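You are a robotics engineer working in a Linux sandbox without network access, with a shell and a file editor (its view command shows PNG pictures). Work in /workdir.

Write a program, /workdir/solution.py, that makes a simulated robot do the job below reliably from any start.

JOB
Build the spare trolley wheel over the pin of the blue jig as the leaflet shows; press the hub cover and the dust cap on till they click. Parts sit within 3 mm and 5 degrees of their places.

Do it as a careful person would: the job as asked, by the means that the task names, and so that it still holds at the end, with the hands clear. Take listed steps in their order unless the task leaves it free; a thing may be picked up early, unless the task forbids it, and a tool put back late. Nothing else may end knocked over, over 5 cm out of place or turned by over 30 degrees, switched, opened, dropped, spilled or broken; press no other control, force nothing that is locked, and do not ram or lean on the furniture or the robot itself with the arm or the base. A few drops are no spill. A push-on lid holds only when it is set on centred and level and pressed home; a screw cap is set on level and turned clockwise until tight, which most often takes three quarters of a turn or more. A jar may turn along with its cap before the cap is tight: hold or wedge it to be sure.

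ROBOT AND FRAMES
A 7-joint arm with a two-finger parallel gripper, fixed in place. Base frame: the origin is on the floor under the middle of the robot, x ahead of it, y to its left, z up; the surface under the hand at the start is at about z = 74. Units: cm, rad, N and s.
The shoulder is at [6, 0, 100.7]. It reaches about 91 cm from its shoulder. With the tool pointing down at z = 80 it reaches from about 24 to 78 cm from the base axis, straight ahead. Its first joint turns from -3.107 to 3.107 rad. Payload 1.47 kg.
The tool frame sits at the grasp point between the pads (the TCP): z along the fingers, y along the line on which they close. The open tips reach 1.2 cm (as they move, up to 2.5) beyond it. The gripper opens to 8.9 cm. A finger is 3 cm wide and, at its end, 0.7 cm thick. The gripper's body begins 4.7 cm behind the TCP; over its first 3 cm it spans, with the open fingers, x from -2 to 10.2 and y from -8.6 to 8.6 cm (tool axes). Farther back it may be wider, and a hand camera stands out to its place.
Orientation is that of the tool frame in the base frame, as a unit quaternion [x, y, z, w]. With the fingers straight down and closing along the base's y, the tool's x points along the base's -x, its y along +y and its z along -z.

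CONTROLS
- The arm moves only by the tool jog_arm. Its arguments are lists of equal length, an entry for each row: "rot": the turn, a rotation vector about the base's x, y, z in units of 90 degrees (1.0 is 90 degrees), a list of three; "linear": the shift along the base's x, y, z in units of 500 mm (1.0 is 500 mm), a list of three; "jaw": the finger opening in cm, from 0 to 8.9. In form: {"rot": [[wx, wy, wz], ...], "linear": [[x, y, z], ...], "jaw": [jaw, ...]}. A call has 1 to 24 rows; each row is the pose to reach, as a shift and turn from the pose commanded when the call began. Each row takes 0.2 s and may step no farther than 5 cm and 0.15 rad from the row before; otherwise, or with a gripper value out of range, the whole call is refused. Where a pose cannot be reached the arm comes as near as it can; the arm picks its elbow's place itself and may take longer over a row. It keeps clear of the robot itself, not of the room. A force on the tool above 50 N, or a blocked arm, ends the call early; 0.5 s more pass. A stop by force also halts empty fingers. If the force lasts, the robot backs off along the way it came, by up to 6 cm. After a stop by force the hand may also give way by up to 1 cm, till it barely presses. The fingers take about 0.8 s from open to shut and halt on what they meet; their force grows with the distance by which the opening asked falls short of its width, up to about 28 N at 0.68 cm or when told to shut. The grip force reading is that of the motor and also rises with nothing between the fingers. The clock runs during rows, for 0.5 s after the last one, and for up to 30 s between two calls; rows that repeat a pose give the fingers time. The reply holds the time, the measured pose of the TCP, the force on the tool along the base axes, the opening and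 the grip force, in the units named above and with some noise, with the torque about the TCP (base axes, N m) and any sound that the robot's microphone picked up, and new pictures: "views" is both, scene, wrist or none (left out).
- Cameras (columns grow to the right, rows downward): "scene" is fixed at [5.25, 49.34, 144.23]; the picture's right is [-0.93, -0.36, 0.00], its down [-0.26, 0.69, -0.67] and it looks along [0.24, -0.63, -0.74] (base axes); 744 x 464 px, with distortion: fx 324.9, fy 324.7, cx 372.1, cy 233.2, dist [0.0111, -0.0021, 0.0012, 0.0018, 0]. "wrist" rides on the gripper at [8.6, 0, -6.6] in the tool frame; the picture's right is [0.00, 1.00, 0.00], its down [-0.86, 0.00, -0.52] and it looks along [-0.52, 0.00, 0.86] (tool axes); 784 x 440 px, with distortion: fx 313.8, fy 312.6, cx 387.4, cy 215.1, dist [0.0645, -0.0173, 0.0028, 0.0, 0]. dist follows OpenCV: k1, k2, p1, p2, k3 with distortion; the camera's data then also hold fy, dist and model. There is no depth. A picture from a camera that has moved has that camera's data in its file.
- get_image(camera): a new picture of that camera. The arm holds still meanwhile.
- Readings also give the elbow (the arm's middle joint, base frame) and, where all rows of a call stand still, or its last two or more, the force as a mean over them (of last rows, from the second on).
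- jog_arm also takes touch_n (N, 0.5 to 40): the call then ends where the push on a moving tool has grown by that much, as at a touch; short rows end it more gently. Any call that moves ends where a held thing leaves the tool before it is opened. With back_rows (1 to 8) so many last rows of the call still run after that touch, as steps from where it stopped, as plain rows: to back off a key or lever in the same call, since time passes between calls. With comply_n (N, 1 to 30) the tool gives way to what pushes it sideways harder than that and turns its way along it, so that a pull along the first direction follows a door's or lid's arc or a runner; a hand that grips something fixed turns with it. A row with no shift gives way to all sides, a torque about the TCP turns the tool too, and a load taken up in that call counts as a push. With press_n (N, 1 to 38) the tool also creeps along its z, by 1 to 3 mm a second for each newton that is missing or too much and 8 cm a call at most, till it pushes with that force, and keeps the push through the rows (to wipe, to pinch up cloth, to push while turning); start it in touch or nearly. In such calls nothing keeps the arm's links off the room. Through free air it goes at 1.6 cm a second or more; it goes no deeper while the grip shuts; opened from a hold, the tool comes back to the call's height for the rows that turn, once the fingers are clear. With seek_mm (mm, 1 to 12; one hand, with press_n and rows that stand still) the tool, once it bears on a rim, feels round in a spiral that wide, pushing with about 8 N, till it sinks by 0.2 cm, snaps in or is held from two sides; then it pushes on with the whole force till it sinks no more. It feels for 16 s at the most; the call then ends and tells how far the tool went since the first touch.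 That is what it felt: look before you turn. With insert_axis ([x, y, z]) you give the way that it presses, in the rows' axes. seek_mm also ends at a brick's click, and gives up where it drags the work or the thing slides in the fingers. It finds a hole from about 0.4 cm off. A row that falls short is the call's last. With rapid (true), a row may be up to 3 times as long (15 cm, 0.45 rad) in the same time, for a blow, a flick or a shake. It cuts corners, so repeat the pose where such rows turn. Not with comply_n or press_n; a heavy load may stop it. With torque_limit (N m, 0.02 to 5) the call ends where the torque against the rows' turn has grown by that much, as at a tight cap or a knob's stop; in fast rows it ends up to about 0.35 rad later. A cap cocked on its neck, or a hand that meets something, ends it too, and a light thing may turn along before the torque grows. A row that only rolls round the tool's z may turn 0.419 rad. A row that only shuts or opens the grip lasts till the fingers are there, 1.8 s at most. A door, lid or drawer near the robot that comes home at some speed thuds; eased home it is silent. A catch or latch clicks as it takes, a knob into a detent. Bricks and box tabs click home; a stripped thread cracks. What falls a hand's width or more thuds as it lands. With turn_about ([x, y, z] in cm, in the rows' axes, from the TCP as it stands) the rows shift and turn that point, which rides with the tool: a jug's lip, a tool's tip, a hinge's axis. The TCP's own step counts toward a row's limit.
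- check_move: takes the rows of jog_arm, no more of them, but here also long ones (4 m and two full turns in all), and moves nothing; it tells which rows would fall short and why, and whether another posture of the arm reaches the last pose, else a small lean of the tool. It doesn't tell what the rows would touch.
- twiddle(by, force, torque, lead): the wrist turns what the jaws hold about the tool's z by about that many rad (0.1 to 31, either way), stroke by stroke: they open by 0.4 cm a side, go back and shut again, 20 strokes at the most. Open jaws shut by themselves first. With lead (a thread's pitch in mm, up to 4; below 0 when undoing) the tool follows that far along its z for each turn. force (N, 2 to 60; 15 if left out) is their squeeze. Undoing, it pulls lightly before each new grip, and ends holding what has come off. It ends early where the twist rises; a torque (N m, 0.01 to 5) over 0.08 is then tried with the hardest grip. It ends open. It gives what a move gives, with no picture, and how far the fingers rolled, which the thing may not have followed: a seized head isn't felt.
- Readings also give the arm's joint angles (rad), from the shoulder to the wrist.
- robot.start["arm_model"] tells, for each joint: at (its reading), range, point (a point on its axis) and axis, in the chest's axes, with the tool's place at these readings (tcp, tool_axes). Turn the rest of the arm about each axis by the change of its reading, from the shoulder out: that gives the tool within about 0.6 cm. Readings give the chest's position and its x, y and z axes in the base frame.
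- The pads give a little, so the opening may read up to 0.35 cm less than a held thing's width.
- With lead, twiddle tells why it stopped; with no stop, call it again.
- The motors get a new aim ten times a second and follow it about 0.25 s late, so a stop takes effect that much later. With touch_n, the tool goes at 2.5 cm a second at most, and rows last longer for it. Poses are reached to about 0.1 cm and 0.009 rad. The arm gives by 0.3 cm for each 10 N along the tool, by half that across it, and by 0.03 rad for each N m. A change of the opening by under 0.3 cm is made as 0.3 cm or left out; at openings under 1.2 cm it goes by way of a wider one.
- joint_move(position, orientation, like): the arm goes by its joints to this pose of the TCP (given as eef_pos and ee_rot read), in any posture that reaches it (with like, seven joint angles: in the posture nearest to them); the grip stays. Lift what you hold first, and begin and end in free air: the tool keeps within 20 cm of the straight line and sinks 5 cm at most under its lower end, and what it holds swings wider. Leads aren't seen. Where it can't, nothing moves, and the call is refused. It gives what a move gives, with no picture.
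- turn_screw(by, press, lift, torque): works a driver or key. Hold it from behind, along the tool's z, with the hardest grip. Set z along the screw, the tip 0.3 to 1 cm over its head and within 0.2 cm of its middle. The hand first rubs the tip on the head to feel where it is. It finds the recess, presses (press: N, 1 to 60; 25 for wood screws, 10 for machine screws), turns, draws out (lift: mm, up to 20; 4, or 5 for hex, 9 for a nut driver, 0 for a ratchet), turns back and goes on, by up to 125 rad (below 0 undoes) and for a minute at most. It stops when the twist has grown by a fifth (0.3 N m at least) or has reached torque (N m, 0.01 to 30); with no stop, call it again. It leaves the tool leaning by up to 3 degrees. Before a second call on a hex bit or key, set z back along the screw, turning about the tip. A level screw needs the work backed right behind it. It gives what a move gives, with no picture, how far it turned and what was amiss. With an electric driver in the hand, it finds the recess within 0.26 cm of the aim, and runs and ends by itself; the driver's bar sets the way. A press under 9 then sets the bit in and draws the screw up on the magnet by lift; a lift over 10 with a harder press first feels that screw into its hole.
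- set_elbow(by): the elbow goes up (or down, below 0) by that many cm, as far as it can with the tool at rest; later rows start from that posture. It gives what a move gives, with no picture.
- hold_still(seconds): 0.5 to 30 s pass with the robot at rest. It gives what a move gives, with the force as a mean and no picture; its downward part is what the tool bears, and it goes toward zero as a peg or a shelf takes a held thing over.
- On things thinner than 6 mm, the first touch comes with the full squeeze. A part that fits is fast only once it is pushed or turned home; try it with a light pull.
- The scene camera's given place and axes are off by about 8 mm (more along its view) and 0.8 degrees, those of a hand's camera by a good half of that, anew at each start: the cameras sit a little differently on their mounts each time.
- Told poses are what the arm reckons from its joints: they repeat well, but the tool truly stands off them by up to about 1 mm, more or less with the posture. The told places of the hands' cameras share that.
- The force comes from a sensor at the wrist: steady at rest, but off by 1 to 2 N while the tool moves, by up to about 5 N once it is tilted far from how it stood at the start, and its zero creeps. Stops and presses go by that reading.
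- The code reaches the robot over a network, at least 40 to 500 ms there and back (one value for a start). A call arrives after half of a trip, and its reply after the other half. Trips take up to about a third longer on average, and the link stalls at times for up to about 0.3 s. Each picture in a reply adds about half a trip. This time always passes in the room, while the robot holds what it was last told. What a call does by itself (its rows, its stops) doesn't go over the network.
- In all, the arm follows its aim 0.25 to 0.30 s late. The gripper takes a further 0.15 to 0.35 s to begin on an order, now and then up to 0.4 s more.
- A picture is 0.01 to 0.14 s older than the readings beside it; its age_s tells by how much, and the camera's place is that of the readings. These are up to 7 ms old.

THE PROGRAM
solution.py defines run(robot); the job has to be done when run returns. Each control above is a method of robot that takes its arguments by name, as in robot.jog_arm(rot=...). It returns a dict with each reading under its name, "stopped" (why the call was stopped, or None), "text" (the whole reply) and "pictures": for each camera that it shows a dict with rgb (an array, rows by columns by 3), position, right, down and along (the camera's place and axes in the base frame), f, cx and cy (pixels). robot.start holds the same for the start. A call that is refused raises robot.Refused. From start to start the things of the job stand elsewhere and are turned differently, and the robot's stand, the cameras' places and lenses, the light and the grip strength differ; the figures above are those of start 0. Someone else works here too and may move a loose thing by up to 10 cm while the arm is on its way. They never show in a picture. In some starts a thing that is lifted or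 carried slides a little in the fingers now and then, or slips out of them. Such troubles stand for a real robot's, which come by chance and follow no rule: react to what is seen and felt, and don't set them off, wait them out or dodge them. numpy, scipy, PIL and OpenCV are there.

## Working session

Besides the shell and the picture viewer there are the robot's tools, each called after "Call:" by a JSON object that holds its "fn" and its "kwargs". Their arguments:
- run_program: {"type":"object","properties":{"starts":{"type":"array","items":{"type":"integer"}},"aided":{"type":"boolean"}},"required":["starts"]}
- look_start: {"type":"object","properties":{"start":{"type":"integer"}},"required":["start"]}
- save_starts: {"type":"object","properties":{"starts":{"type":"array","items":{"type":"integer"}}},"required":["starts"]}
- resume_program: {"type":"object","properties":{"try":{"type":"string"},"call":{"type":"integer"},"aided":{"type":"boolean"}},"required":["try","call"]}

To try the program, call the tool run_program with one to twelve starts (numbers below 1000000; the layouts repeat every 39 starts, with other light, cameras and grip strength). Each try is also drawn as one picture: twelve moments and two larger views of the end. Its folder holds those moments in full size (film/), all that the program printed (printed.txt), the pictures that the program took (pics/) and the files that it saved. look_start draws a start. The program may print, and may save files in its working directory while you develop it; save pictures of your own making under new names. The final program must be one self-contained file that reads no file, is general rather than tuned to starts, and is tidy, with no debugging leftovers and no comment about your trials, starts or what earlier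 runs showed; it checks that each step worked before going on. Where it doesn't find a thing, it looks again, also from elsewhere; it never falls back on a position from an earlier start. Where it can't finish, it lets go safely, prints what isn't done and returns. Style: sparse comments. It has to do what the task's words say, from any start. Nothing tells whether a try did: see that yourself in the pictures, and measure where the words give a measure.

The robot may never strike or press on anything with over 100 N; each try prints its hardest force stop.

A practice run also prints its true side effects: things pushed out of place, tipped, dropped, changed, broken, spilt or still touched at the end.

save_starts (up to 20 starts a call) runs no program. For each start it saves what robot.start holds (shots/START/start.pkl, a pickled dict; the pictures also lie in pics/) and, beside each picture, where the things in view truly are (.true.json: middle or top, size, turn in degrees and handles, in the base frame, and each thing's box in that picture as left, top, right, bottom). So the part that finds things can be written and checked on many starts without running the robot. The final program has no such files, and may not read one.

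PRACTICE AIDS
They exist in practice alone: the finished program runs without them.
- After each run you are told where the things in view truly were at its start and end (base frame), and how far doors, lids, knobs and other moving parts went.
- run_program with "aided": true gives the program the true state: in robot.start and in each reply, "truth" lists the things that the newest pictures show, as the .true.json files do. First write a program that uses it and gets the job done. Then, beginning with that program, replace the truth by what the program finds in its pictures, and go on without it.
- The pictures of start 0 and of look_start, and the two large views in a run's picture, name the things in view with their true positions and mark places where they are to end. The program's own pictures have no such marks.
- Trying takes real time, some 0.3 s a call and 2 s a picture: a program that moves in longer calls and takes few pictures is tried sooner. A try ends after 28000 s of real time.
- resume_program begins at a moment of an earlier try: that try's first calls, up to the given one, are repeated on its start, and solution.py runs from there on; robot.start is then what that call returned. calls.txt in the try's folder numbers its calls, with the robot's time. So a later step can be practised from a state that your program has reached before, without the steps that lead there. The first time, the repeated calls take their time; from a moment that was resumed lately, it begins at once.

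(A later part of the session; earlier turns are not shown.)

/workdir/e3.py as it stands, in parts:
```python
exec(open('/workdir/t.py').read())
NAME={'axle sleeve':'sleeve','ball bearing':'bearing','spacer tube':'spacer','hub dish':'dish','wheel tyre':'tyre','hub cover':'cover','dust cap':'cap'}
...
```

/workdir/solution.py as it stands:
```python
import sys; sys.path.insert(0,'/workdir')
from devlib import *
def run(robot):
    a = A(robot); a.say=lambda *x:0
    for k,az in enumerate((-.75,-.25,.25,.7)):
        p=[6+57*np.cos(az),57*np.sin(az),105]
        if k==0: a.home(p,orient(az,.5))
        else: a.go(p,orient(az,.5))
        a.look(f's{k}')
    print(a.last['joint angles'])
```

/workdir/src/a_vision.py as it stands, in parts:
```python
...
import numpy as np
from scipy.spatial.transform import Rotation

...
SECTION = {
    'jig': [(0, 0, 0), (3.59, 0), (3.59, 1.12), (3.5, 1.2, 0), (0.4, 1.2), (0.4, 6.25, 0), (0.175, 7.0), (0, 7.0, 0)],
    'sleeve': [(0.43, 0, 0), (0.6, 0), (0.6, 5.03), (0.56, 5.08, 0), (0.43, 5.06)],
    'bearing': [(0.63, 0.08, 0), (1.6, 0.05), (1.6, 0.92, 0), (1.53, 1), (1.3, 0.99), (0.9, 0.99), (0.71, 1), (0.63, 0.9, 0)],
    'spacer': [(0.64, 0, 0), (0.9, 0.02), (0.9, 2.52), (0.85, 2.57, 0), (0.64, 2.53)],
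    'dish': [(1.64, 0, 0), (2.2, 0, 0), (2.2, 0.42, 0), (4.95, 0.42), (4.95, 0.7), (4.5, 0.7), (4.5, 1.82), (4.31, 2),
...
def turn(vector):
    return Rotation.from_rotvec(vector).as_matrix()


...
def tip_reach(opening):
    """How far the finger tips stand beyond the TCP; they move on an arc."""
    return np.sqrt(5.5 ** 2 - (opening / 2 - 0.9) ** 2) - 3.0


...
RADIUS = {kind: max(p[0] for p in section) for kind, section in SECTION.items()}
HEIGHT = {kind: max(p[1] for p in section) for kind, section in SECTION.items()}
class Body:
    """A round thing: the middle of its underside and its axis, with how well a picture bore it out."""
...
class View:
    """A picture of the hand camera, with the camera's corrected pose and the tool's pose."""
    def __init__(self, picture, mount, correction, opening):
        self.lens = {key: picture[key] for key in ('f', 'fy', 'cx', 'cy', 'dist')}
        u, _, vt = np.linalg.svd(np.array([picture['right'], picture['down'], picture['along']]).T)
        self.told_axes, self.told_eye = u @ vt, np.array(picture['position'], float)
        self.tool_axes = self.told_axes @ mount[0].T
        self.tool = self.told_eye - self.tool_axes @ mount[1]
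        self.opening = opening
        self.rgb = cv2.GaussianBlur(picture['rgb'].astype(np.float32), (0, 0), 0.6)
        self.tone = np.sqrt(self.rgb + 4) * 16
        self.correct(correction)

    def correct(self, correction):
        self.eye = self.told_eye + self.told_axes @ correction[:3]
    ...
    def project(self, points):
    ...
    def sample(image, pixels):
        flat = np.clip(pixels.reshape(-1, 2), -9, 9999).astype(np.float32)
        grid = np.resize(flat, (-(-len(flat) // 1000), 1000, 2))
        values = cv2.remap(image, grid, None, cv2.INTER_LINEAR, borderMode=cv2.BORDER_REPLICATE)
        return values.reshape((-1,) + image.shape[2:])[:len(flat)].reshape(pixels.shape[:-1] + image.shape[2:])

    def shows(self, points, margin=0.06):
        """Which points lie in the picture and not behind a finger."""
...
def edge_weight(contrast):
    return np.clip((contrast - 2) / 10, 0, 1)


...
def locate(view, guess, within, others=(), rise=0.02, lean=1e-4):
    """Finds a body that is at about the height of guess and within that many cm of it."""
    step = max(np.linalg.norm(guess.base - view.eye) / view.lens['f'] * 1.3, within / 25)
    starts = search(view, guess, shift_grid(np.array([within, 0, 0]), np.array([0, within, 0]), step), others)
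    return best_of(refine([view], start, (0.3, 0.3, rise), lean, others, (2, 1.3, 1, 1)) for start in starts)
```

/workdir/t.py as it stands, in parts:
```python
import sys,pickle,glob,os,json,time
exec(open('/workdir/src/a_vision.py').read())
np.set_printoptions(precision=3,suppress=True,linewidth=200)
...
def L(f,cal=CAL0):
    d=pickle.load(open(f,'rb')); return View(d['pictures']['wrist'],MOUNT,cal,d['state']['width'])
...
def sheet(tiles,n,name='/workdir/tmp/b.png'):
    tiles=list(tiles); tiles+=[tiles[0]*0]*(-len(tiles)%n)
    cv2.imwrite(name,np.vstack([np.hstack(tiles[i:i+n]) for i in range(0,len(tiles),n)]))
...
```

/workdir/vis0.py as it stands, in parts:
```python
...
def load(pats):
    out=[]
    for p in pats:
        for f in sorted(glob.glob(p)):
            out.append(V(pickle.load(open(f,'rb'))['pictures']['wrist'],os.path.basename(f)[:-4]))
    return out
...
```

```bash
cd /workdir && cat > src/b_find.py <<'E'


TABLE = 74.0
GRID = 0.14
# Rims that show from above; a ring of the top face with its log(R/G), log(B/G) and log(G) against the table.
RIMS = {'jig': [(3.59, 1.12)], 'sleeve': [(0.6, 5.05), (0.43, 5.05)], 'bearing': [(1.55, 1), (1.3, 1), (0.9, 1), (0.66, 1)],
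        'spacer': [(0.9, 2.55), (0.64, 2.55)], 'dish': [(4.5, 1.9), (4.09, 2), (1.95, 3), (0.97, 3)],
        'tyre': [(6.25, 1.3), (4.56, 2.3)], 'cover': [(4.94, 1.5), (2.2, 2.5), (1.64, 2.5)], 'cap': [(2.53, 1.2), (0.66, 1.3)]}
FACE = {'jig': (2.4, 1.2), 'sleeve': (1.8, 0), 'bearing': (1.1, 1), 'spacer': (0.77, 2.57), 'dish': (3.2, 1.4),
        'tyre': (5.3, 2.4), 'cover': (3.6, 1.58), 'cap': (1.6, 1.3)}
COLOUR = {'jig': ((-0.35, 0.42, -0.5), (0.2, 0.2, 0.5)), 'sleeve': ((0.29, -0.32, -0.3), (0.1, 0.15, 0.4)),
          'bearing': ((0, 0.03, -0.6), (0.1, 0.1, 0.7)), 'spacer': ((0.03, -0.03, 0.3), (0.07, 0.08, 0.35)),
          'dish': ((0.9, -0.05, -0.8), (0.35, 0.2, 0.6)), 'tyre': ((0, 0.05, -0.6), (0.1, 0.1, 0.35)),
          'cover': ((0, 0.03, -0.65), (0.1, 0.1, 0.35)), 'cap': ((0.25, -1, 0.1), (0.15, 0.4, 0.4))}


def ring_kernel(radius, width):
    n = int(radius + 2 * width + 1)
    z = np.arange(-n, n + 1)[:, None] + 1j * np.arange(-n, n + 1)
    ring = np.exp(-0.5 * ((abs(z) - radius) / width) ** 2)
    return ring / ring.sum(), np.exp(-2j * np.angle(z))


class TopView:
    """A view laid flat on the table, in which round things are sought by rims and colour."""

    def __init__(self, view):
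        self.view = view
        coarse = np.dstack(np.meshgrid(np.arange(10, 105.), np.arange(-85, 85.), [TABLE], indexing='ij'))
        inside = coarse[view.shows(coarse) & (np.linalg.norm(coarse - view.eye, axis=-1) < 2 * (view.eye[2] - TABLE))]
        self.corner = inside.min(0)[:2] - 1
        counts = ((inside.max(0)[:2] + 1 - self.corner) / GRID / 4).astype(int) * 4
        points = np.dstack(np.meshgrid(*[c + GRID * np.arange(n) for c, n in zip(self.corner, counts)], [TABLE], indexing='ij'))
        pixels = view.project(points)
        self.points = points[..., :2]
        self.valid = view.shows(points[2::4, 2::4], 0.15).repeat(4, 0).repeat(4, 1).astype(np.float32)
        tone = view.sample(view.tone, pixels)
        slope = ((cv2.Sobel(tone, -1, 0, 1) + 1j * cv2.Sobel(tone, -1, 1, 0)) ** 2).sum(-1) / 64
        self.grain = self.valid * slope / (abs(slope) + 1e-6) * edge_weight(np.sqrt(abs(slope)))
        self.colour = view.colour(view.sample(view.rgb, pixels))

    def at_height(self, plane, zoom):
        foot = (self.view.eye[1::-1] - self.corner[::-1]) / GRID
        warp = np.c_[zoom * np.eye(2), foot * (1 - zoom)]
        return cv2.warpAffine(plane.astype(np.float32), warp, plane.shape[::-1], flags=cv2.WARP_INVERSE_MAP | cv2.INTER_LINEAR)

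    def ring_mean(self, plane, radius, height, facing=False):
        zoom = (self.view.eye[2] - TABLE) / (self.view.eye[2] - height)
        ring, phase = ring_kernel(radius * zoom / GRID, 0.8)
        total = fftconvolve(plane, ring * phase if facing else ring, 'same').real
        return self.at_height(np.maximum(total, 0) / np.maximum(fftconvolve(self.valid, ring, 'same'), 0.7), zoom)

    def spots(self, kind, level, count):
        """The likeliest places of a thing whose underside is at that level, with their scores."""
        mean, spread = COLOUR[kind]
        likeness = self.valid * np.exp(-0.5 * (((self.colour - mean) / spread) ** 2).sum(-1))
        score = self.ring_mean(likeness, FACE[kind][0], level + FACE[kind][1])
        score *= np.mean([self.ring_mean(self.grain, r, level + h, True) for r, h in RIMS[kind]], 0)
        found = []
        for _ in range(count):
            best = np.unravel_index(score.argmax(), score.shape)
            found.append((float(score[best]), Body(kind, [*self.points[best], level])))
            score[np.linalg.norm(self.points - self.points[best], axis=-1) < RADIUS[kind] + 0.5] = 0
        return found
E
python - <<'E'
import re
p='/workdir/src/a_vision.py'; s=open(p).read()
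s=s.replace("from scipy.spatial.transform","from scipy.signal import fftconvolve\nfrom scipy.spatial.transform")
s=s.replace('''        self.correct(correction)

    def correct''','''        self.grey = np.zeros(3)
        colours = self.colour(self.rgb[::6, ::6]).reshape(-1, 3)
        self.grey = np.median(colours[(abs(colours[:, :2]) < 0.17).all(1) & (colours[:, 2] > np.log(55))], 0)
        self.correct(correction)

    def colour(self, rgb):
        red, green, blue = np.moveaxis(np.log(rgb + 5), -1, 0)
        return np.stack([red - green, blue - green, green], -1) - self.grey

    def correct''')
open(p,'w').write(s)
p='/workdir/t.py'; s=open(p).read()
s=s.replace("exec(open('/workdir/src/a_vision.py').read())","exec(open('/workdir/src/a_vision.py').read()); exec(open('/workdir/src/b_find.py').read())\nNAME={'axle sleeve':'sleeve','ball bearing':'bearing','spacer tube':'spacer','hub dish':'dish','wheel tyre':'tyre','hub cover':'cover','dust cap':'cap'}")
open(p,'w').write(s)
E
cat > e4.py <<'E'
exec(open('/workdir/t.py').read())
res=[]
for f in sorted(glob.glob('runs/010_start*/s?.pkl')):
    d=pickle.load(open(f,'rb')); v=L(f,np.zeros(6)); t0=time.time(); T=TopView(v); t1=time.time()
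    for k in SECTION:
        tr=[np.array(t['centre'][:2]) for t in d['truth'] if NAME.get(t['name'])==k]
        for sc,g in T.spots(k,TABLE+1.2*(k=='sleeve'),3):
            if sc<.01: continue
            b=locate(v,g,.3,rise=.4)
            ok=any(np.linalg.norm(g.base[:2]-p)<2.2 for p in tr)
            res.append((f,k,ok,sc,b.match,g.base[:2], v.shows(g.middle+RADIUS[k]*np.array([[1,0,0],[-1,0,0],[0,1,0],[0,-1,0]])).all()))
    print(f,v.grey,T.valid.shape,round(t1-t0,2),round(time.time()-t1,2),flush=True)
pickle.dump(res,open('tmp/res.pkl','wb'))
for k in SECTION:
    print(k)
    for ok in (1,0):
        r=sorted([(round(x[3],2),round(x[4],2)) for x in res if x[1]==k and x[2]==ok],reverse=not ok)
        print('  ',ok,len(r),r[:12], r[len(r)//2] if r else '')
E
python e4.py | tail -40
```

```text
runs/010_start65/s0.pkl [-0.016 -0.049  4.522] (648, 704) 0.11 2.33
runs/010_start65/s1.pkl [-0.013 -0.051  4.665] (540, 756) 0.08 2.4
runs/010_start65/s2.pkl [-0.016 -0.049  4.71 ] (532, 764) 0.08 2.53
runs/010_start65/s3.pkl [-0.02  -0.044  4.879] (664, 732) 0.1 2.72
runs/010_start67/s0.pkl [-0.059 -0.016  4.719] (648, 704) 0.08 2.4
runs/010_start67/s1.pkl [-0.06  -0.021  4.818] (540, 756) 0.08 2.47
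runs/010_start67/s2.pkl [-0.061 -0.019  4.824] (528, 756) 0.08 2.66
runs/010_start67/s3.pkl [-0.063 -0.016  4.773] (664, 728) 0.12 2.73
runs/010_start74/s0.pkl [-0.095  0.05   4.573] (648, 704) 0.09 2.71
runs/010_start74/s1.pkl [-0.091  0.046  4.759] (548, 756) 0.08 2.21
runs/010_start74/s2.pkl [-0.092  0.048  4.842] (532, 756) 0.09 2.27
runs/010_start74/s3.pkl [-0.094  0.05   4.985] (664, 732) 0.09 2.65
runs/010_start76/s0.pkl [-0.06  -0.004  4.468] (648, 704) 0.08 2.22
runs/010_start76/s1.pkl [-0.055 -0.012  4.825] (540, 764) 0.08 2.36
runs/010_start76/s2.pkl [-0.056 -0.01   4.886] (532, 764) 0.08 2.36
runs/010_start76/s3.pkl [-0.058 -0.007  4.877] (664, 732) 0.08 2.46
jig
   1 0 [] 
   0 133 [(0.73, 0.71), (0.7, 0.71), (0.68, 0.62), (0.65, 0.75), (0.64, 0.65), (0.64, 0.46), (0.62, 0.61), (0.61, 0.76), (0.6, 0.75), (0.6, 0.64), (0.59, 0.62), (0.59, 0.55)] (0.06, 0.16)
sleeve
   1 66 [(0.1, 0.21), (0.1, 0.27), (0.11, 0.21), (0.11, 0.25), (0.11, 0.32), (0.12, 0.2), (0.12, 0.24), (0.13, 0.22), (0.14, 0.23), (0.14, 0.25), (0.15, 0.31), (0.15, 0.35)] (0.29, 0.22)
   0 68 [(0.31, 0.32), (0.27, 0.33), (0.27, 0.24), (0.26, 0.35), (0.24, 0.2), (0.23, 0.23), (0.23, 0.23), (0.22, 0.2), (0.21, 0.12), (0.2, 0.25), (0.2, 0.2), (0.2, 0.16)] (0.14, 0.13)
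bearing
   1 61 [(0.57, 0.41), (0.59, 0.5), (0.61, 0.51), (0.62, 0.47), (0.63, 0.46), (0.63, 0.48), (0.64, 0.45), (0.64, 0.51), (0.64, 0.56), (0.65, 0.39), (0.65, 0.47), (0.65, 0.47)] (0.7, 0.41)
   0 83 [(0.48, 0.24), (0.45, 0.2), (0.44, 0.3), (0.44, 0.21), (0.43, 0.23), (0.42, 0.27), (0.42, 0.24), (0.42, 0.23), (0.42, 0.22), (0.42, 0.22), (0.42, 0.21), (0.41, 0.24)] (0.28, 0.24)
spacer
   1 32 [(0.31, 0.48), (0.34, 0.32), (0.53, 0.57), (0.55, 0.59), (0.58, 0.5), (0.6, 0.46), (0.65, 0.55), (0.65, 0.62), (0.68, 0.49), (0.68, 0.6), (0.69, 0.47), (0.69, 0.55)] (0.71, 0.42)
   0 112 [(0.62, 0.56), (0.61, 0.52), (0.6, 0.69), (0.58, 0.7), (0.57, 0.63), (0.56, 0.6), (0.55, 0.78), (0.54, 0.84), (0.53, 0.57), (0.51, 0.75), (0.51, 0.71), (0.45, 0.78)] (0.26, 0.36)
dish
   1 32 [(0.03, 0.21), (0.08, 0.53), (0.3, 0.47), (0.37, 0.28), (0.4, 0.56), (0.47, 0.44), (0.48, 0.42), (0.48, 0.69), (0.57, 0.3), (0.57, 0.51), (0.6, 0.52), (0.61, 0.37)] (0.67, 0.36)
   0 71 [(0.13, 0.21), (0.11, 0.21), (0.09, 0.15), (0.09, 0.13), (0.04, 0.08), (0.03, 0.14), (0.03, 0.13), (0.02, 0.24), (0.02, 0.2), (0.02, 0.19), (0.02, 0.17), (0.02, 0.17)] (0.02, 0.08)
tyre
   1 26 [(0.15, 0.21), (0.25, 0.45), (0.27, 0.67), (0.35, 0.44), (0.44, 0.55), (0.47, 0.51), (0.49, 0.54), (0.56, 0.61), (0.58, 0.58), (0.65, 0.56), (0.66, 0.54), (0.66, 0.63)] (0.67, 0.6)
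   0 118 [(0.28, 0.2), (0.26, 0.18), (0.26, 0.18), (0.24, 0.14), (0.24, 0.13), (0.23, 0.19), (0.23, 0.13), (0.22, 0.18), (0.21, 0.13), (0.21, 0.11), (0.2, 0.1), (0.19, 0.19)] (0.1, 0.1)
cover
   1 25 [(0.09, 0.25), (0.14, 0.38), (0.22, 0.36), (0.23, 0.31), (0.25, 0.44), (0.26, 0.3), (0.29, 0.34), (0.33, 0.35), (0.37, 0.4), (0.37, 0.49), (0.43, 0.5), (0.45, 0.61)] (0.46, 0.35)
   0 119 [(0.23, 0.19), (0.22, 0.19), (0.21, 0.2), (0.2, 0.2), (0.2, 0.19), (0.2, 0.14), (0.2, 0.11), (0.19, 0.21), (0.19, 0.2), (0.19, 0.18), (0.18, 0.21), (0.18, 0.21)] (0.13, 0.09)
cap
   1 34 [(0.25, 0.49), (0.47, 0.53), (0.49, 0.48), (0.53, 0.48), (0.59, 0.42), (0.6, 0.55), (0.65, 0.76), (0.67, 0.41), (0.68, 0.59), (0.7, 0.56), (0.7, 0.81), (0.72, 0.4)] (0.74, 0.7)
   0 102 [(0.5, 0.38), (0.43, 0.31), (0.37, 0.27), (0.34, 0.31), (0.29, 0.27), (0.27, 0.27), (0.23, 0.36), (0.23, 0.3), (0.23, 0.27), (0.23, 0.26), (0.16, 0.26), (0.14, 0.38)] (0.07, 0.28)
```

```bash
cd /workdir && cat > e5.py <<'E'
exec(open('/workdir/t.py').read())
res=pickle.load(open('tmp/res.pkl','rb'))
tiles=[]
for k,ok,n in (('spacer',0,20),('spacer',1,10),('sleeve',0,10),('sleeve',1,10),('cap',0,5),('bearing',0,5)):
    r=sorted([x for x in res if x[1]==k and x[2]==ok],key=lambda x:-x[3]*(1 if not ok else -1))[:n]
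    for x in r:
        v=L(x[0],np.zeros(6)); p=v.project(np.array([*x[5],74+HEIGHT[k]*.7]))
        im=cv2.resize(cv2.getRectSubPix(v.rgb[:,:,::-1].astype(np.uint8),(90,90),tuple(p)),(180,180),interpolation=cv2.INTER_CUBIC)
        cv2.putText(im,f'{k}{ok} {x[3]:.2f} {x[4]:.2f}',(2,12),0,.45,(0,255,0),1); tiles.append(im)
sheet(tiles,10)
E
python e5.py
```

```text
(no output)
```

View /workdir/tmp/b.png

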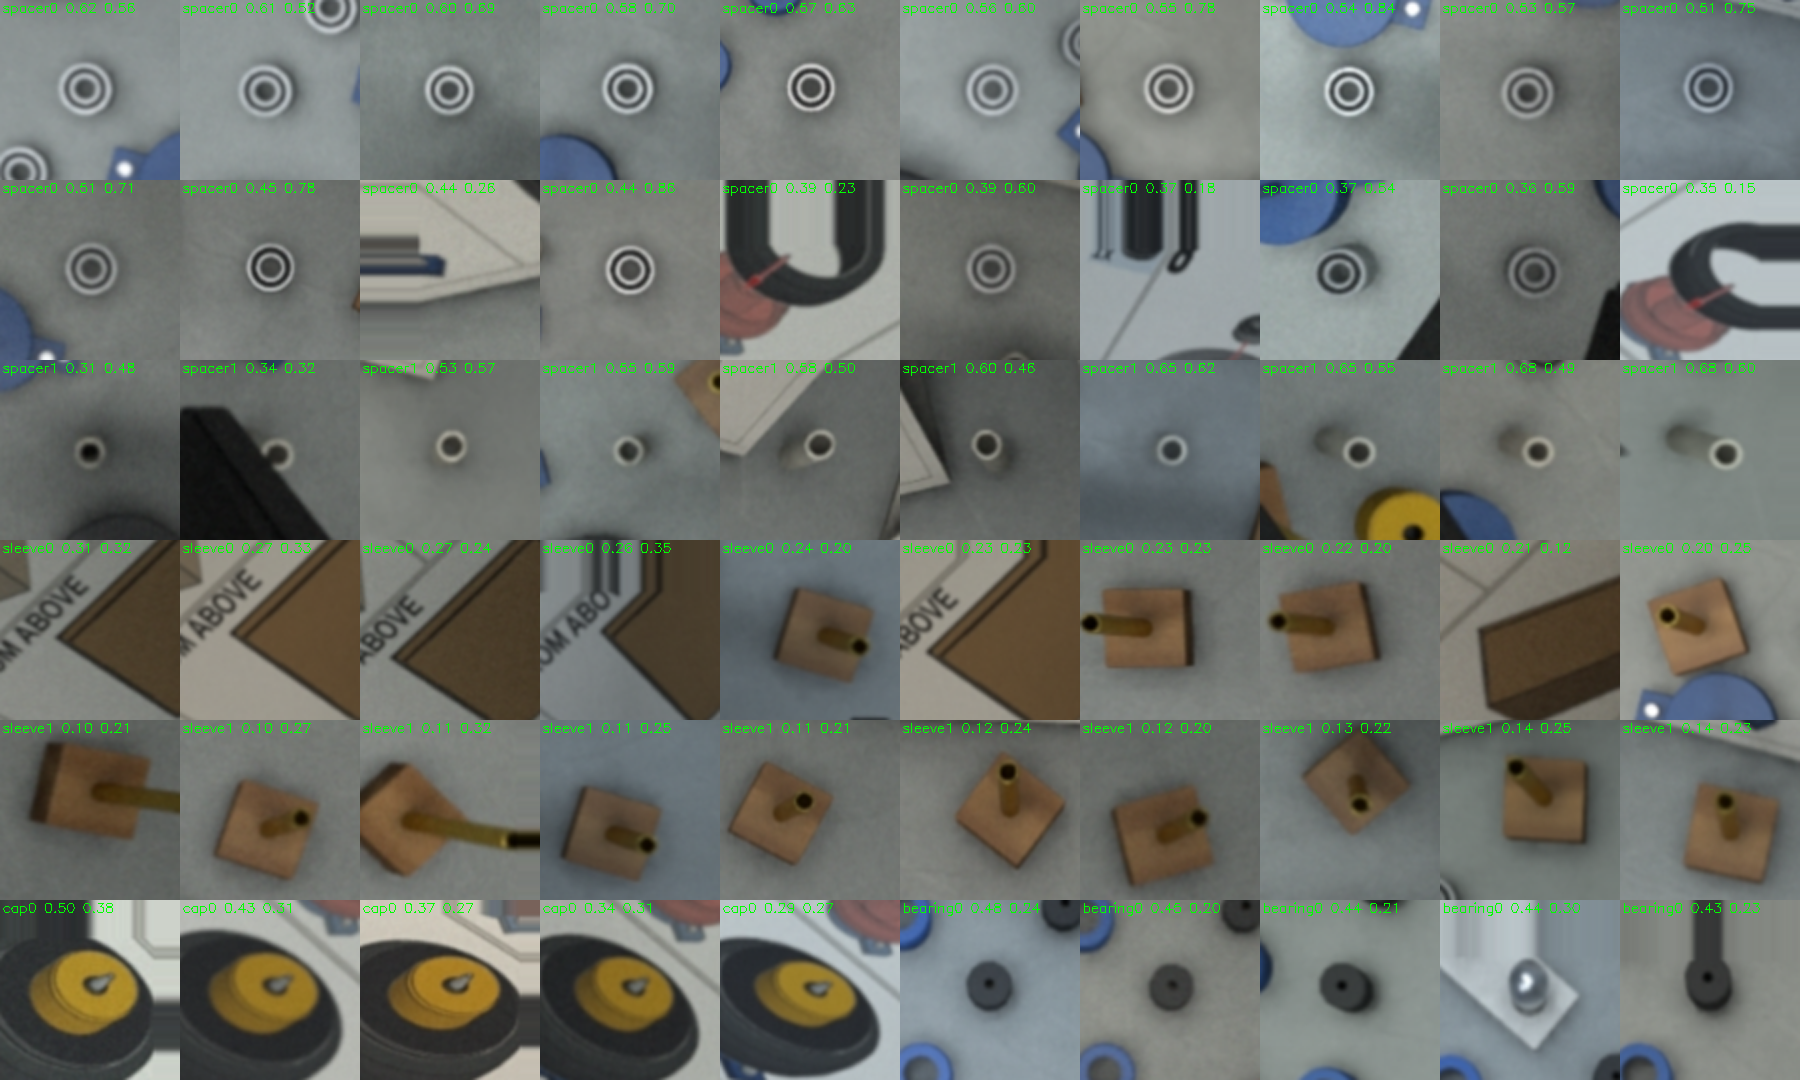

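```bash
cd /workdir && cat > src/b_find.py <<'E'


TABLE = 74.0
GRID = 0.14
# Mean and spread of log(R/G), log(B/G) and log(G), taken against the table.
COLOURS = {'table': ((0, 0.01, -0.1), (0.07, 0.08, 0.4)), 'blue': ((-0.35, 0.42, -0.5), (0.2, 0.2, 0.5)),
           'wood': ((0.29, -0.32, -0.35), (0.1, 0.15, 0.5)), 'hole': ((0.1, -0.2, -2.0), (0.3, 0.5, 0.7)),
           'white': ((0.03, -0.03, 0.3), (0.07, 0.08, 0.45)), 'grey': ((0, 0.03, -0.65), (0.1, 0.1, 0.45)),
           'steel': ((0.01, 0.02, 0), (0.1, 0.1, 0.5)), 'red': ((0.9, -0.05, -0.8), (0.35, 0.2, 0.6)),
           'yellow': ((0.25, -1, 0.1), (0.15, 0.4, 0.45))}
# What shows from above: rims (radius, height) and coloured rings (radius, height, colour).
RIMS = {'jig': [(3.59, 1.12)], 'sleeve': [(0.45, 5.05)], 'bearing': [(1.55, 1), (1.3, 1), (0.9, 1), (0.66, 1)],
        'spacer': [(0.9, 2.55), (0.64, 2.55)], 'dish': [(4.5, 1.9), (4.09, 2), (1.95, 3), (0.97, 3)],
        'tyre': [(6.25, 1.3), (4.56, 2.3)], 'cover': [(4.94, 1.5), (2.2, 2.5), (1.64, 2.5)], 'cap': [(2.53, 1.2), (0.66, 1.3)]}
RINGS = {'jig': [(1.6, 1.2, 'blue'), (3, 1.2, 'blue')],
         'sleeve': [(1.9, 0, 'wood'), (0.15, 5.05, 'hole'), (4.3, -1.2, 'table')],
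         'bearing': [(1.1, 1, 'grey'), (1.45, 1, 'steel'), (0.78, 1, 'steel'), (2.6, 0, 'table')],
         'spacer': [(0.77, 2.57, 'white'), (2.4, 0, 'table')],
         'dish': [(3.2, 1.4, 'red'), (1.45, 3, 'red')],
         'tyre': [(5.3, 2.4, 'grey'), (2.5, 0, 'table')],
         'cover': [(4.2, 1.58, 'grey'), (3, 1.58, 'grey')],
         'cap': [(1.6, 1.3, 'yellow'), (3.8, 0, 'table')]}


def ring_kernel(radius):
    n = int(radius + 3)
    z = np.arange(-n, n + 1)[:, None] + 1j * np.arange(-n, n + 1)
    ring = np.exp(-0.5 * ((abs(z) - radius) / 0.8) ** 2)
    return (ring / ring.sum()).astype(np.float32), np.exp(-2j * np.angle(z)).astype(np.complex64)


def likeness(colour, name):
    mean, spread = np.float32(COLOURS[name])
    return np.exp(-0.5 * (((colour - mean) / spread) ** 2).sum(-1))


class TopView:
    """A view laid flat on the table, in which round things are sought by their rims and colours."""

    def __init__(self, view):
        self.eye = view.eye
        coarse = np.dstack(np.meshgrid(np.arange(10, 105.), np.arange(-85, 85.), [TABLE], indexing='ij'))
        inside = coarse[view.shows(coarse) & (np.linalg.norm(coarse - view.eye, axis=-1) < 1.7 * (view.eye[2] - TABLE))]
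        self.corner = inside.min(0)[:2] - 1
        counts = ((inside.max(0)[:2] + 1 - self.corner) / GRID / 4).astype(int) * 4
        points = np.dstack(np.meshgrid(*[c + GRID * np.arange(n) for c, n in zip(self.corner, counts)], [TABLE], indexing='ij'))
        pixels = view.project(points)
        self.points = points[..., :2]
        self.valid = view.shows(points[2::4, 2::4], 0.15).repeat(4, 0).repeat(4, 1).astype(np.float32)
        tone = view.sample(view.tone, pixels)
        slope = ((cv2.Sobel(tone, -1, 0, 1) + 1j * cv2.Sobel(tone, -1, 1, 0)) ** 2).sum(-1) / 64
        self.grain = self.valid * slope / (abs(slope) + 1e-6) * edge_weight(np.sqrt(abs(slope)))
        self.colour = view.colour(view.sample(view.rgb, pixels))

    def ring_mean(self, plane, radius, height):
        zoom = (self.eye[2] - TABLE) / (self.eye[2] - height)
        ring, phase = ring_kernel(radius * zoom / GRID)
        total = fftconvolve(plane, ring * phase if np.iscomplexobj(plane) else ring, 'same').real
        mean = np.maximum(total, 0) / np.maximum(cv2.filter2D(self.valid, -1, ring), 0.7)
        foot = (self.eye[1::-1] - self.corner[::-1]) / GRID
        return cv2.warpAffine(mean.astype(np.float32), np.c_[zoom * np.eye(2), foot * (1 - zoom)], plane.shape[::-1],
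                              flags=cv2.WARP_INVERSE_MAP | cv2.INTER_LINEAR)

    def spots(self, kind, level, count):
        """The likeliest places of a thing whose underside is at that level, with their scores as match."""
        rings = [self.ring_mean(self.valid * likeness(self.colour, name), r, level + h) for r, h, name in RINGS[kind]]
        score = np.prod(rings, 0) ** (1 / len(rings)) * np.mean([self.ring_mean(self.grain, r, level + h) for r, h in RIMS[kind]], 0)
        if kind == 'spacer':
            score *= 1 - self.ring_mean(self.grain, 1.42, level + 2.5) ** 2
        found = []
        for _ in range(count):
            best = np.unravel_index(score.argmax(), score.shape)
            found.append(Body(kind, [*self.points[best], level], match=float(score[best])))
            score[np.linalg.norm(self.points - self.points[best], axis=-1) < 2.6] = 0
        return found
E
sed -i 's/colours = self.colour(self.rgb\[::6, ::6\])/colours = self.colour(self.rgb[::6, ::6])/; s/self.grey = np.zeros(3)/self.grey = np.zeros(3, np.float32)/' src/a_vision.py
cat > e4.py <<'E'
exec(open('/workdir/t.py').read())
res=[]
for f in sorted(glob.glob('runs/010_start*/s?.pkl')):
    d=pickle.load(open(f,'rb')); v=L(f,np.zeros(6)); t0=time.time(); T=TopView(v); t1=time.time()
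    for k in SECTION:
        tr=[np.array(t['centre'][:2]) for t in d['truth'] if NAME.get(t['name'])==k]
        for g in T.spots(k,TABLE+1.2*(k=='sleeve'),3):
            if g.match<.01: continue
            ok=any(np.linalg.norm(g.base[:2]-p)<2.2 for p in tr)
            res.append((f,k,ok,g.match,0,g.base[:2], v.shows(g.middle+RADIUS[k]*np.array([[1,0,0],[-1,0,0],[0,1,0],[0,-1,0]])).all()))
print(f,v.grey,T.valid.shape,round(t1-t0,2),round(time.time()-t1,2),flush=True)
pickle.dump(res,open('tmp/res.pkl','wb'))
for k in SECTION:
    print(k)
    for ok in (1,0):
        r=sorted([round(x[3],2) for x in res if x[1]==k and x[2]==ok and (x[6] or not ok)],reverse=not ok)
        print('  ',ok,len(r),r[:40 if k=='jig' else 12], r[len(r)//2] if r else '')
E
python e4.py
```

```text
runs/010_start76/s3.pkl [-0.058 -0.007  4.877] (664, 720) 0.08 1.38
jig
   1 0 [] 
   0 137 [0.73, 0.69, 0.68, 0.65, 0.64, 0.64, 0.62, 0.61, 0.61, 0.6, 0.59, 0.59, 0.59, 0.58, 0.58, 0.58, 0.56, 0.56, 0.56, 0.54, 0.49, 0.48, 0.42, 0.41, 0.39, 0.39, 0.39, 0.38, 0.37, 0.36, 0.36, 0.35, 0.31, 0.31, 0.22, 0.17, 0.17, 0.17, 0.12, 0.12] 0.07
sleeve
   1 32 [0.1, 0.16, 0.28, 0.28, 0.29, 0.31, 0.31, 0.34, 0.34, 0.37, 0.38, 0.38] 0.41
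   0 112 [0.32, 0.22, 0.2, 0.19, 0.18, 0.17, 0.17, 0.16, 0.15, 0.15, 0.15, 0.15] 0.09
bearing
   1 60 [0.44, 0.46, 0.5, 0.51, 0.51, 0.53, 0.54, 0.57, 0.57, 0.58, 0.59, 0.6] 0.67
   0 83 [0.4, 0.39, 0.39, 0.38, 0.38, 0.38, 0.37, 0.36, 0.36, 0.35, 0.35, 0.35] 0.22
spacer
   1 35 [0.27, 0.46, 0.5, 0.5, 0.52, 0.61, 0.62, 0.62, 0.62, 0.62, 0.63, 0.64] 0.72
   0 109 [0.43, 0.4, 0.37, 0.36, 0.36, 0.36, 0.35, 0.35, 0.34, 0.34, 0.34, 0.34] 0.26
dish
   1 33 [0.08, 0.08, 0.08, 0.09, 0.11, 0.14, 0.45, 0.47, 0.54, 0.54, 0.56, 0.61] 0.67
   0 90 [0.18, 0.16, 0.15, 0.15, 0.14, 0.13, 0.13, 0.11, 0.11, 0.1, 0.1, 0.09] 0.08
tyre
   1 19 [0.12, 0.16, 0.26, 0.51, 0.6, 0.63, 0.65, 0.65, 0.66, 0.67, 0.68, 0.68] 0.67
   0 115 [0.29, 0.28, 0.26, 0.26, 0.25, 0.25, 0.24, 0.24, 0.23, 0.23, 0.22, 0.21] 0.11
cover
   1 11 [0.44, 0.47, 0.48, 0.5, 0.53, 0.57, 0.58, 0.59, 0.62, 0.63, 0.66] 0.57
   0 119 [0.23, 0.23, 0.22, 0.21, 0.21, 0.21, 0.21, 0.21, 0.21, 0.2, 0.2, 0.2] 0.16
cap
   1 32 [0.43, 0.45, 0.48, 0.51, 0.67, 0.7, 0.71, 0.72, 0.75, 0.76, 0.76, 0.77] 0.79
   0 110 [0.22, 0.22, 0.21, 0.2, 0.2, 0.19, 0.19, 0.19, 0.19, 0.19, 0.19, 0.18] 0.13
```

```bash
cd /workdir && cat > src/c_arm.py <<'E'


SHOULDER = np.array([6.0, 0.0, 100.7])
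OPEN = 8.9


def bearing_of(point):
    return float(np.arctan2(point[1] - SHOULDER[1], point[0] - SHOULDER[0]))


def attitude(yaw, lean=0.0):
    """Tool axes with the camera ahead along yaw and the fingers leaning that way from straight down."""
    return turn([0, 0, yaw]) @ turn([0, -lean, 0]) @ np.diag([1.0, -1.0, -1.0])


def spare_reach(place, axes):
    way = place - 24.67 * axes[:, 2] - SHOULDER
    along = way @ axes[:, 2]
    return 64.9 - np.hypot(along, np.linalg.norm(way - along * axes[:, 2]) - 7.6)


class Arm:
    """Keeps track of the commanded pose, so that moves can be given in the base frame."""

    def __init__(self, robot):
        self.robot, self.jaw = robot, OPEN
        self.note(robot.start)
        self.place, self.axes = self.told
        picture = robot.start['pictures']['wrist']
        camera = np.array([picture['right'], picture['down'], picture['along']]).T
        self.mount = self.axes.T @ camera, self.axes.T @ (picture['position'] - self.place)
        self.correction = np.zeros(6)

    def note(self, reply):
        self.reply = reply
        self.told = np.array(reply['eef_pos'], float), Rotation.from_quat(reply['ee_rot']).as_matrix()
        self.force = np.array(reply.get('mean force') or reply['wrist_force'], float)
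        self.width = reply['width']
        log('   ', reply['time'], self.told[0], 'F', self.force, 'w', self.width, *extra(reply))  #DEV

    def swing(self, place, axes):
        """Goes by the joints into the posture with the elbow up."""
        self.note(self.robot.joint_move(position=place.tolist(), orientation=Rotation.from_matrix(axes).as_quat().tolist(),
                                        like=[bearing_of(place), 0, 0, 1.8, 0, 1.3, 0]))
        self.place, self.axes = place, axes

    def rows(self, poses, **options):
        """Runs up to 24 rows. Tells whether all of them were run."""
        spins = [Rotation.from_matrix(axes @ self.axes.T).as_rotvec() for _, axes in poses]
        self.note(self.robot.jog_arm(rot=[(spin / (np.pi / 2)).tolist() for spin in spins], jaw=[float(self.jaw)] * len(poses),
                                     linear=[((place - self.place) / 50).tolist() for place, _ in poses], **options))
        done = not self.reply['stopped'] and 'out of reach' not in self.reply['text']
        self.place, self.axes = poses[-1] if done else self.told
        return done

    def go(self, place, axes=None, step=3.0, **options):
        """Moves in a straight line, step cm a row. Tells whether it got there."""
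        axes = self.axes if axes is None else axes
        spin = Rotation.from_matrix(axes @ self.axes.T).as_rotvec()
        count = int(max(np.linalg.norm(place - self.place) / step, np.linalg.norm(spin) / 0.12)) + 1
        poses = [(self.place + k * (place - self.place), turn(k * spin) @ self.axes) for k in np.arange(1, count + 1) / count]
        return all(self.rows(poses[i:i + 24], **options) for i in range(0, count, 24))

    def grip(self, jaw):
        self.jaw = np.clip(jaw, 0, OPEN)
        self.rows([(self.place, self.axes)])

    def rest(self):
        self.note(self.robot.hold_still(seconds=0.5))
        return self.force

    def look(self):
        reply = self.robot.get_image(camera='wrist')
        keep(reply, self)  #DEV
        return View(reply['pictures']['wrist'], self.mount, self.correction, self.width)
E
cat > src/y_dev.py <<'E'


import pickle  #DEV
np.set_printoptions(precision=2, suppress=True, linewidth=200)  #DEV
LOG = open('log.txt', 'w')  #DEV
SHOTS = [0]  #DEV
def log(*a): print(*a, file=LOG, flush=True)  #DEV
def extra(r): return [l for l in r['text'].split('\n') if not l.startswith(('chest', 'elbow', 'joints allow', 'joint angles', 'ee_rot', 'time', 'eef', 'wrist', 'width', 'grip', 'mean'))]  #DEV
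def keep(reply, arm):  #DEV
    d = dict(reply); d['state'] = {k: v for k, v in arm.reply.items() if k != 'pictures'}; d['cal'] = arm.correction; d['mount'] = arm.mount  #DEV
    pickle.dump(d, open('v%03d.pkl' % SHOTS[0], 'wb')); log('  picture', SHOTS[0]); SHOTS[0] += 1; arm.truth = reply.get('truth')  #DEV
E
cat > build.sh <<'E'
#!/bin/bash
# usage: build.sh [final | extra.py]
cd /workdir
if [ "$1" = final ]; then cat src/[a-x]_*.py | grep -v '#DEV$' > solution.py
else cat src/[a-y]_*.py $1 > solution.py; fi
python -m py_compile solution.py
E
chmod +x build.sh
cat > x1.py <<'E'

def run(robot):
    arm = Arm(robot); print(arm.mount)
    arm.swing(np.array([55., 0, 95]), attitude(0))
    arm.grip(3.2)
    for lean in (0, .1, .2, .35, .5, .65, .9, -.2, -.4):
        ax = attitude(0, lean); tip = tip_reach(3.2)
        at = lambda h: np.array([55., 0, 74 + h]) - ax[:, 2] * tip
        arm.go(at(4), ax); arm.go(at(1.6), ax); f0 = arm.rest()
        arm.go(at(-.5), step=.08, touch_n=3); f = arm.rest() - f0
        p, a = arm.told
        print(lean, 'tip centre height', round((p + a[:, 2] * tip)[2] - 74 + f[2] / 25, 3), f, arm.width, arm.reply['joint angles'])
        arm.go(at(4), ax)
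    print(arm.reply['text']); print(arm.reply.keys())
E
./build.sh x1.py
```

```text
(no output)
```

Call:
{"fn": "run_program", "kwargs": {"starts": [0], "aided": true}}

```text
start 0: the program ran to its end; ended at 94 s after 56 calls; force stops 0; side effects: none; picture: runs/011_start0/film.png
truly, at the start (base frame, cm): axle sleeve middle [76.4, 20.3, 77.7], turned -87.0 degrees; ball bearing middle [58.7, 31.6, 74.5], turned -143.0 degrees; spacer tube middle [42.4, 3.2, 75.3], turned 119.0 degrees; hub dish middle [74.7, 33.7, 75.5], turned -94.0 degrees; wheel tyre middle [45.8, 29.7, 75.2], turned 98.0 degrees; ball bearing middle [64.7, 29.1, 74.5], turned -161.0 degrees; hub cover middle [45.6, 12.8, 75.3], turned -167.0 degrees; dust cap middle [67.5, 10.7, 74.6], turned 67.0 degrees; ink carton middle [36.0, -10.6, 74.9], turned -86.0 degrees; cable carton middle [49.5, -10.8, 74.8], turned -93.0 degrees; flat brown box left side middle [42.8, -18.8, 74.1], turned to 0.0 degrees (shut 90.0, open 0.0); flat brown box left front ear middle [33.6, -18.8, 74.1], turned to -0.0 degrees (shut 90.0, open 0.0); flat brown box left back ear middle [52.0, -18.8, 74.1], turned to 0.0 degrees (shut 90.0, open 0.0); flat brown box middle [42.8, -31.0, 74.1], turned -90.0 degrees; flat brown box left lid wing middle [61.0, -19.9, 74.1], turned to 0.0 degrees (shut 90.0, open 0.0); flat brown box front wall middle [33.7, -31.0, 74.1], turned to -0.0 degrees (shut 90.0, open 0.0)
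truly, at the end (base frame, cm): axle sleeve middle [76.4, 20.3, 77.7], turned -87.0 degrees; ball bearing middle [58.7, 31.6, 74.5], turned -143.0 degrees; spacer tube middle [42.4, 3.2, 75.3], turned 119.0 degrees; hub dish middle [74.7, 33.7, 75.5], turned -94.0 degrees; wheel tyre middle [45.8, 29.7, 75.2], turned 98.0 degrees; ball bearing middle [64.7, 29.1, 74.5], turned -161.0 degrees; hub cover middle [45.6, 12.8, 75.3], turned -167.0 degrees; dust cap middle [67.5, 10.7, 74.6], turned 67.0 degrees; cable carton middle [49.5, -10.8, 74.8], turned -93.0 degrees; flat brown box left back ear middle [52.0, -18.8, 74.1], turned to 0.0 degrees (shut 90.0, open 0.0); flat brown box left lid wing middle [61.0, -19.9, 74.1], turned to 0.0 degrees (shut 90.0, open 0.0); ink carton middle [36.0, -10.6, 74.9], turned -86.0 degrees; flat brown box left side middle [42.8, -18.8, 74.1], turned to 0.0 degrees (shut 90.0, open 0.0); peg block middle [76.4, 20.3, 75.3], turned -87.0 degrees; flat brown box left front ear middle [33.6, -18.8, 74.1], turned to -0.0 degrees (shut 90.0, open 0.0); flat brown box back wall middle [52.0, -31.0, 74.1], turned to -0.0 degrees (shut 90.0, open 0.0)
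truly, parts that move: flat brown box left side turns from 90 (shut) to 0 (open) degrees: 0 at the start, 0 to 0 on the way, 0 at the end; flat brown box left front ear turns from 90 (shut) to 0 (open) degrees: -0 at the start, -0 to -0 on the way, -0 at the end; flat brown box left back ear turns from 90 (shut) to 0 (open) degrees: 0 at the start, 0 to 0 on the way, 0 at the end; flat brown box left lid wing turns from 90 (shut) to 0 (open) degrees: 0 at the start, 0 to 0 on the way, 0 at the end; flat brown box front wall turns from 90 (shut) to 0 (open) degrees: -0 at the start, -0 to -0 on the way, -0 at the end; flat brown box back wall turns from 90 (shut) to 0 (open) degrees: -0 at the start, -0 to -0 on the way, -0 at the end
(array([[-0.  , -0.86, -0.52],
       [ 1.  , -0.  ,  0.  ],
       [-0.  , -0.52,  0.86]]), array([ 8.6 ,  0.05, -6.64]))
0 tip centre height 0.054 [-0.41 -0.03  1.22] 3.24 [-0.012, 0.4, 0.01, 2.166, -0.005, 0.574, 0.002]
0.1 tip centre height 0.158 [ 0.2  -0.29  0.01] 3.24 [-0.01, 0.353, 0.01, 2.272, -0.003, 0.415, 0.002]
0.2 tip centre height 0.292 [-0.05  0.11 -0.03] 3.24 [-0.007, 0.323, 0.005, 2.367, -0.016, 0.253, 0.014]
0.35 tip centre height 0.532 [-0.1  -0.23  0.3 ] 3.24 [-0.002, 0.304, -0.002, 2.494, -0.019, -0.002, 0.016]
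0.5 tip centre height 0.75 [-0.05  0.04  0.04] 3.24 [0.007, 0.33, -0.012, 2.601, -0.019, -0.291, 0.016]
0.65 tip centre height 0.915 [-0.06 -0.32  0.17] 3.24 [0.009, 0.403, -0.014, 2.665, -0.016, -0.572, 0.014]
0.9 tip centre height 1.206 [0.36 0.11 0.53] 3.24 [0.016, 0.637, -0.016, 2.688, -0.002, -1.084, 0.009]
-0.2 tip centre height 0.291 [ 0.09 -0.32  0.49] 3.24 [0.009, 0.51, -0.009, 1.939, 0.002, 0.887, 0.0]
-0.4 tip centre height 0.584 [-0.23 -0.25  0.08] 3.24 [0.007, 0.674, -0.007, 1.651, 0.003, 1.22, -0.003]
time: 93.5
eef_pos: [55.9, -0.01, 80.25]
ee_rot: [0.98, 0.001, -0.197, -0.002]
wrist_force: [0.4, 0.4, -0.1]
wrist_torque: [-0.06, 0.06, 0.03]
width: 3.24
grip_force: 0.1
joint angles: [0.003, 0.607, -0.007, 1.653, 0.005, 1.278, -0.005]
elbow: [27.01, 0.1, 121.78]
joints allow a turn about the tool's z of: [3.665, -3.665]
chest position: [-0.0, -0.0, 100.71]
chest axes: [[1.0, 0.0, 0.0], [0.0, 1.0, 0.0], [0.0, 0.0, 1.0]]
dict_keys(['stopped', 'text', 'time', 'eef_pos', 'ee_rot', 'wrist_force', 'wrist_torque', 'width', 'grip_force', 'joint angles', 'elbow', "joints allow a turn about the tool's z of", 'chest position', 'chest axes', 'truth', 'pictures'])
```

```bash
cd /workdir && cat runs/011_start0/log.txt | sed -n 1,16p; cat > e6.py <<'E'
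exec(open('/workdir/t.py').read())
rows={}
for s in range(39):
    T={}
    for f in glob.glob(f'shots/{s}/pics/*.true.json'):
        d=json.load(open(f)); d=d if isinstance(d,list) else d.get('things',d)
        for t in d: T[(t['name'],tuple(t['centre']))]=t
    for (n,c),t in T.items():
        if n in NAME: rows.setdefault(n,[]).append(np.hypot(c[0]-6,c[1]))
    if s<4 or s in(19,20): print([t for (n,c),t in T.items() if 'leaflet' in n])
for n,r in rows.items(): print(n,len(r),np.percentile(r,[0,25,50,75,90,100]).round())
E
python e6.py
```

```text
    0.0 [ 40.91  -8.37 105.26] F [0. 0. 0.] w 8.88
    3.4 [55.04  0.01 94.97] F [-0.1 -0.2  0.4] w 8.88
    5.2 [55.01 -0.02 94.98] F [ 0.02 -0.2   0.12] w 3.24
    6.9 [54.98 -0.03 80.44] F [ 0.2 -0.1  0.1] w 3.24
    7.8 [54.98 -0.02 78.06] F [-0.3  0.2  0. ] w 3.24
    9.0 [54.96 -0.02 78.07] F [0.19 0.14 0.08] w 3.24
    14.1 [54.99 -0.06 76.46] F [-0.2  0.1  1.4] w 3.24 stopped in row 22: the force on the tool changed by as much as was asked; the commanded pose now lies on the row's line, as far along as the tool got
    15.3 [54.99 -0.06 76.46] F [-0.22  0.11  1.3 ] w 3.24
    16.4 [54.99  0.04 80.43] F [ 0.2 -0.2 -0.1] w 3.24
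    17.3 [54.75 -0.02 80.49] F [-0.1  0.1 -0.2] w 3.24
    18.3 [54.7   0.07 77.99] F [0.  0.4 0.4] w 3.24
    19.4 [54.71  0.06 78.04] F [-0.08  0.15  0.15] w 3.24
    24.3 [54.72  0.05 76.6 ] F [ 0.  -0.1  0.2] w 3.24 stopped in row 21: the force on the tool changed by as much as was asked; the commanded pose now lies on the row's line, as far along as the tool got
    25.5 [54.72  0.05 76.6 ] F [ 0.12 -0.14  0.16] w 3.24
    26.6 [54.79  0.01 80.45] F [0.1 0.  0.1] w 3.24
    27.5 [54.57 -0.02 80.4 ] F [ 0.  -0.1  0.3] w 3.24
[]
[]
[]
[]
[]
[]
axle sleeve 39 [52. 61. 65. 69. 71. 77.]
ball bearing 78 [32. 53. 62. 66. 71. 85.]
spacer tube 39 [37. 50. 58. 68. 73. 77.]
hub dish 39 [49. 65. 69. 73. 76. 81.]
wheel tyre 39 [33. 47. 52. 58. 62. 64.]
hub cover 39 [34. 40. 43. 47. 50. 67.]
dust cap 39 [36. 52. 58. 63. 72. 78.]
```

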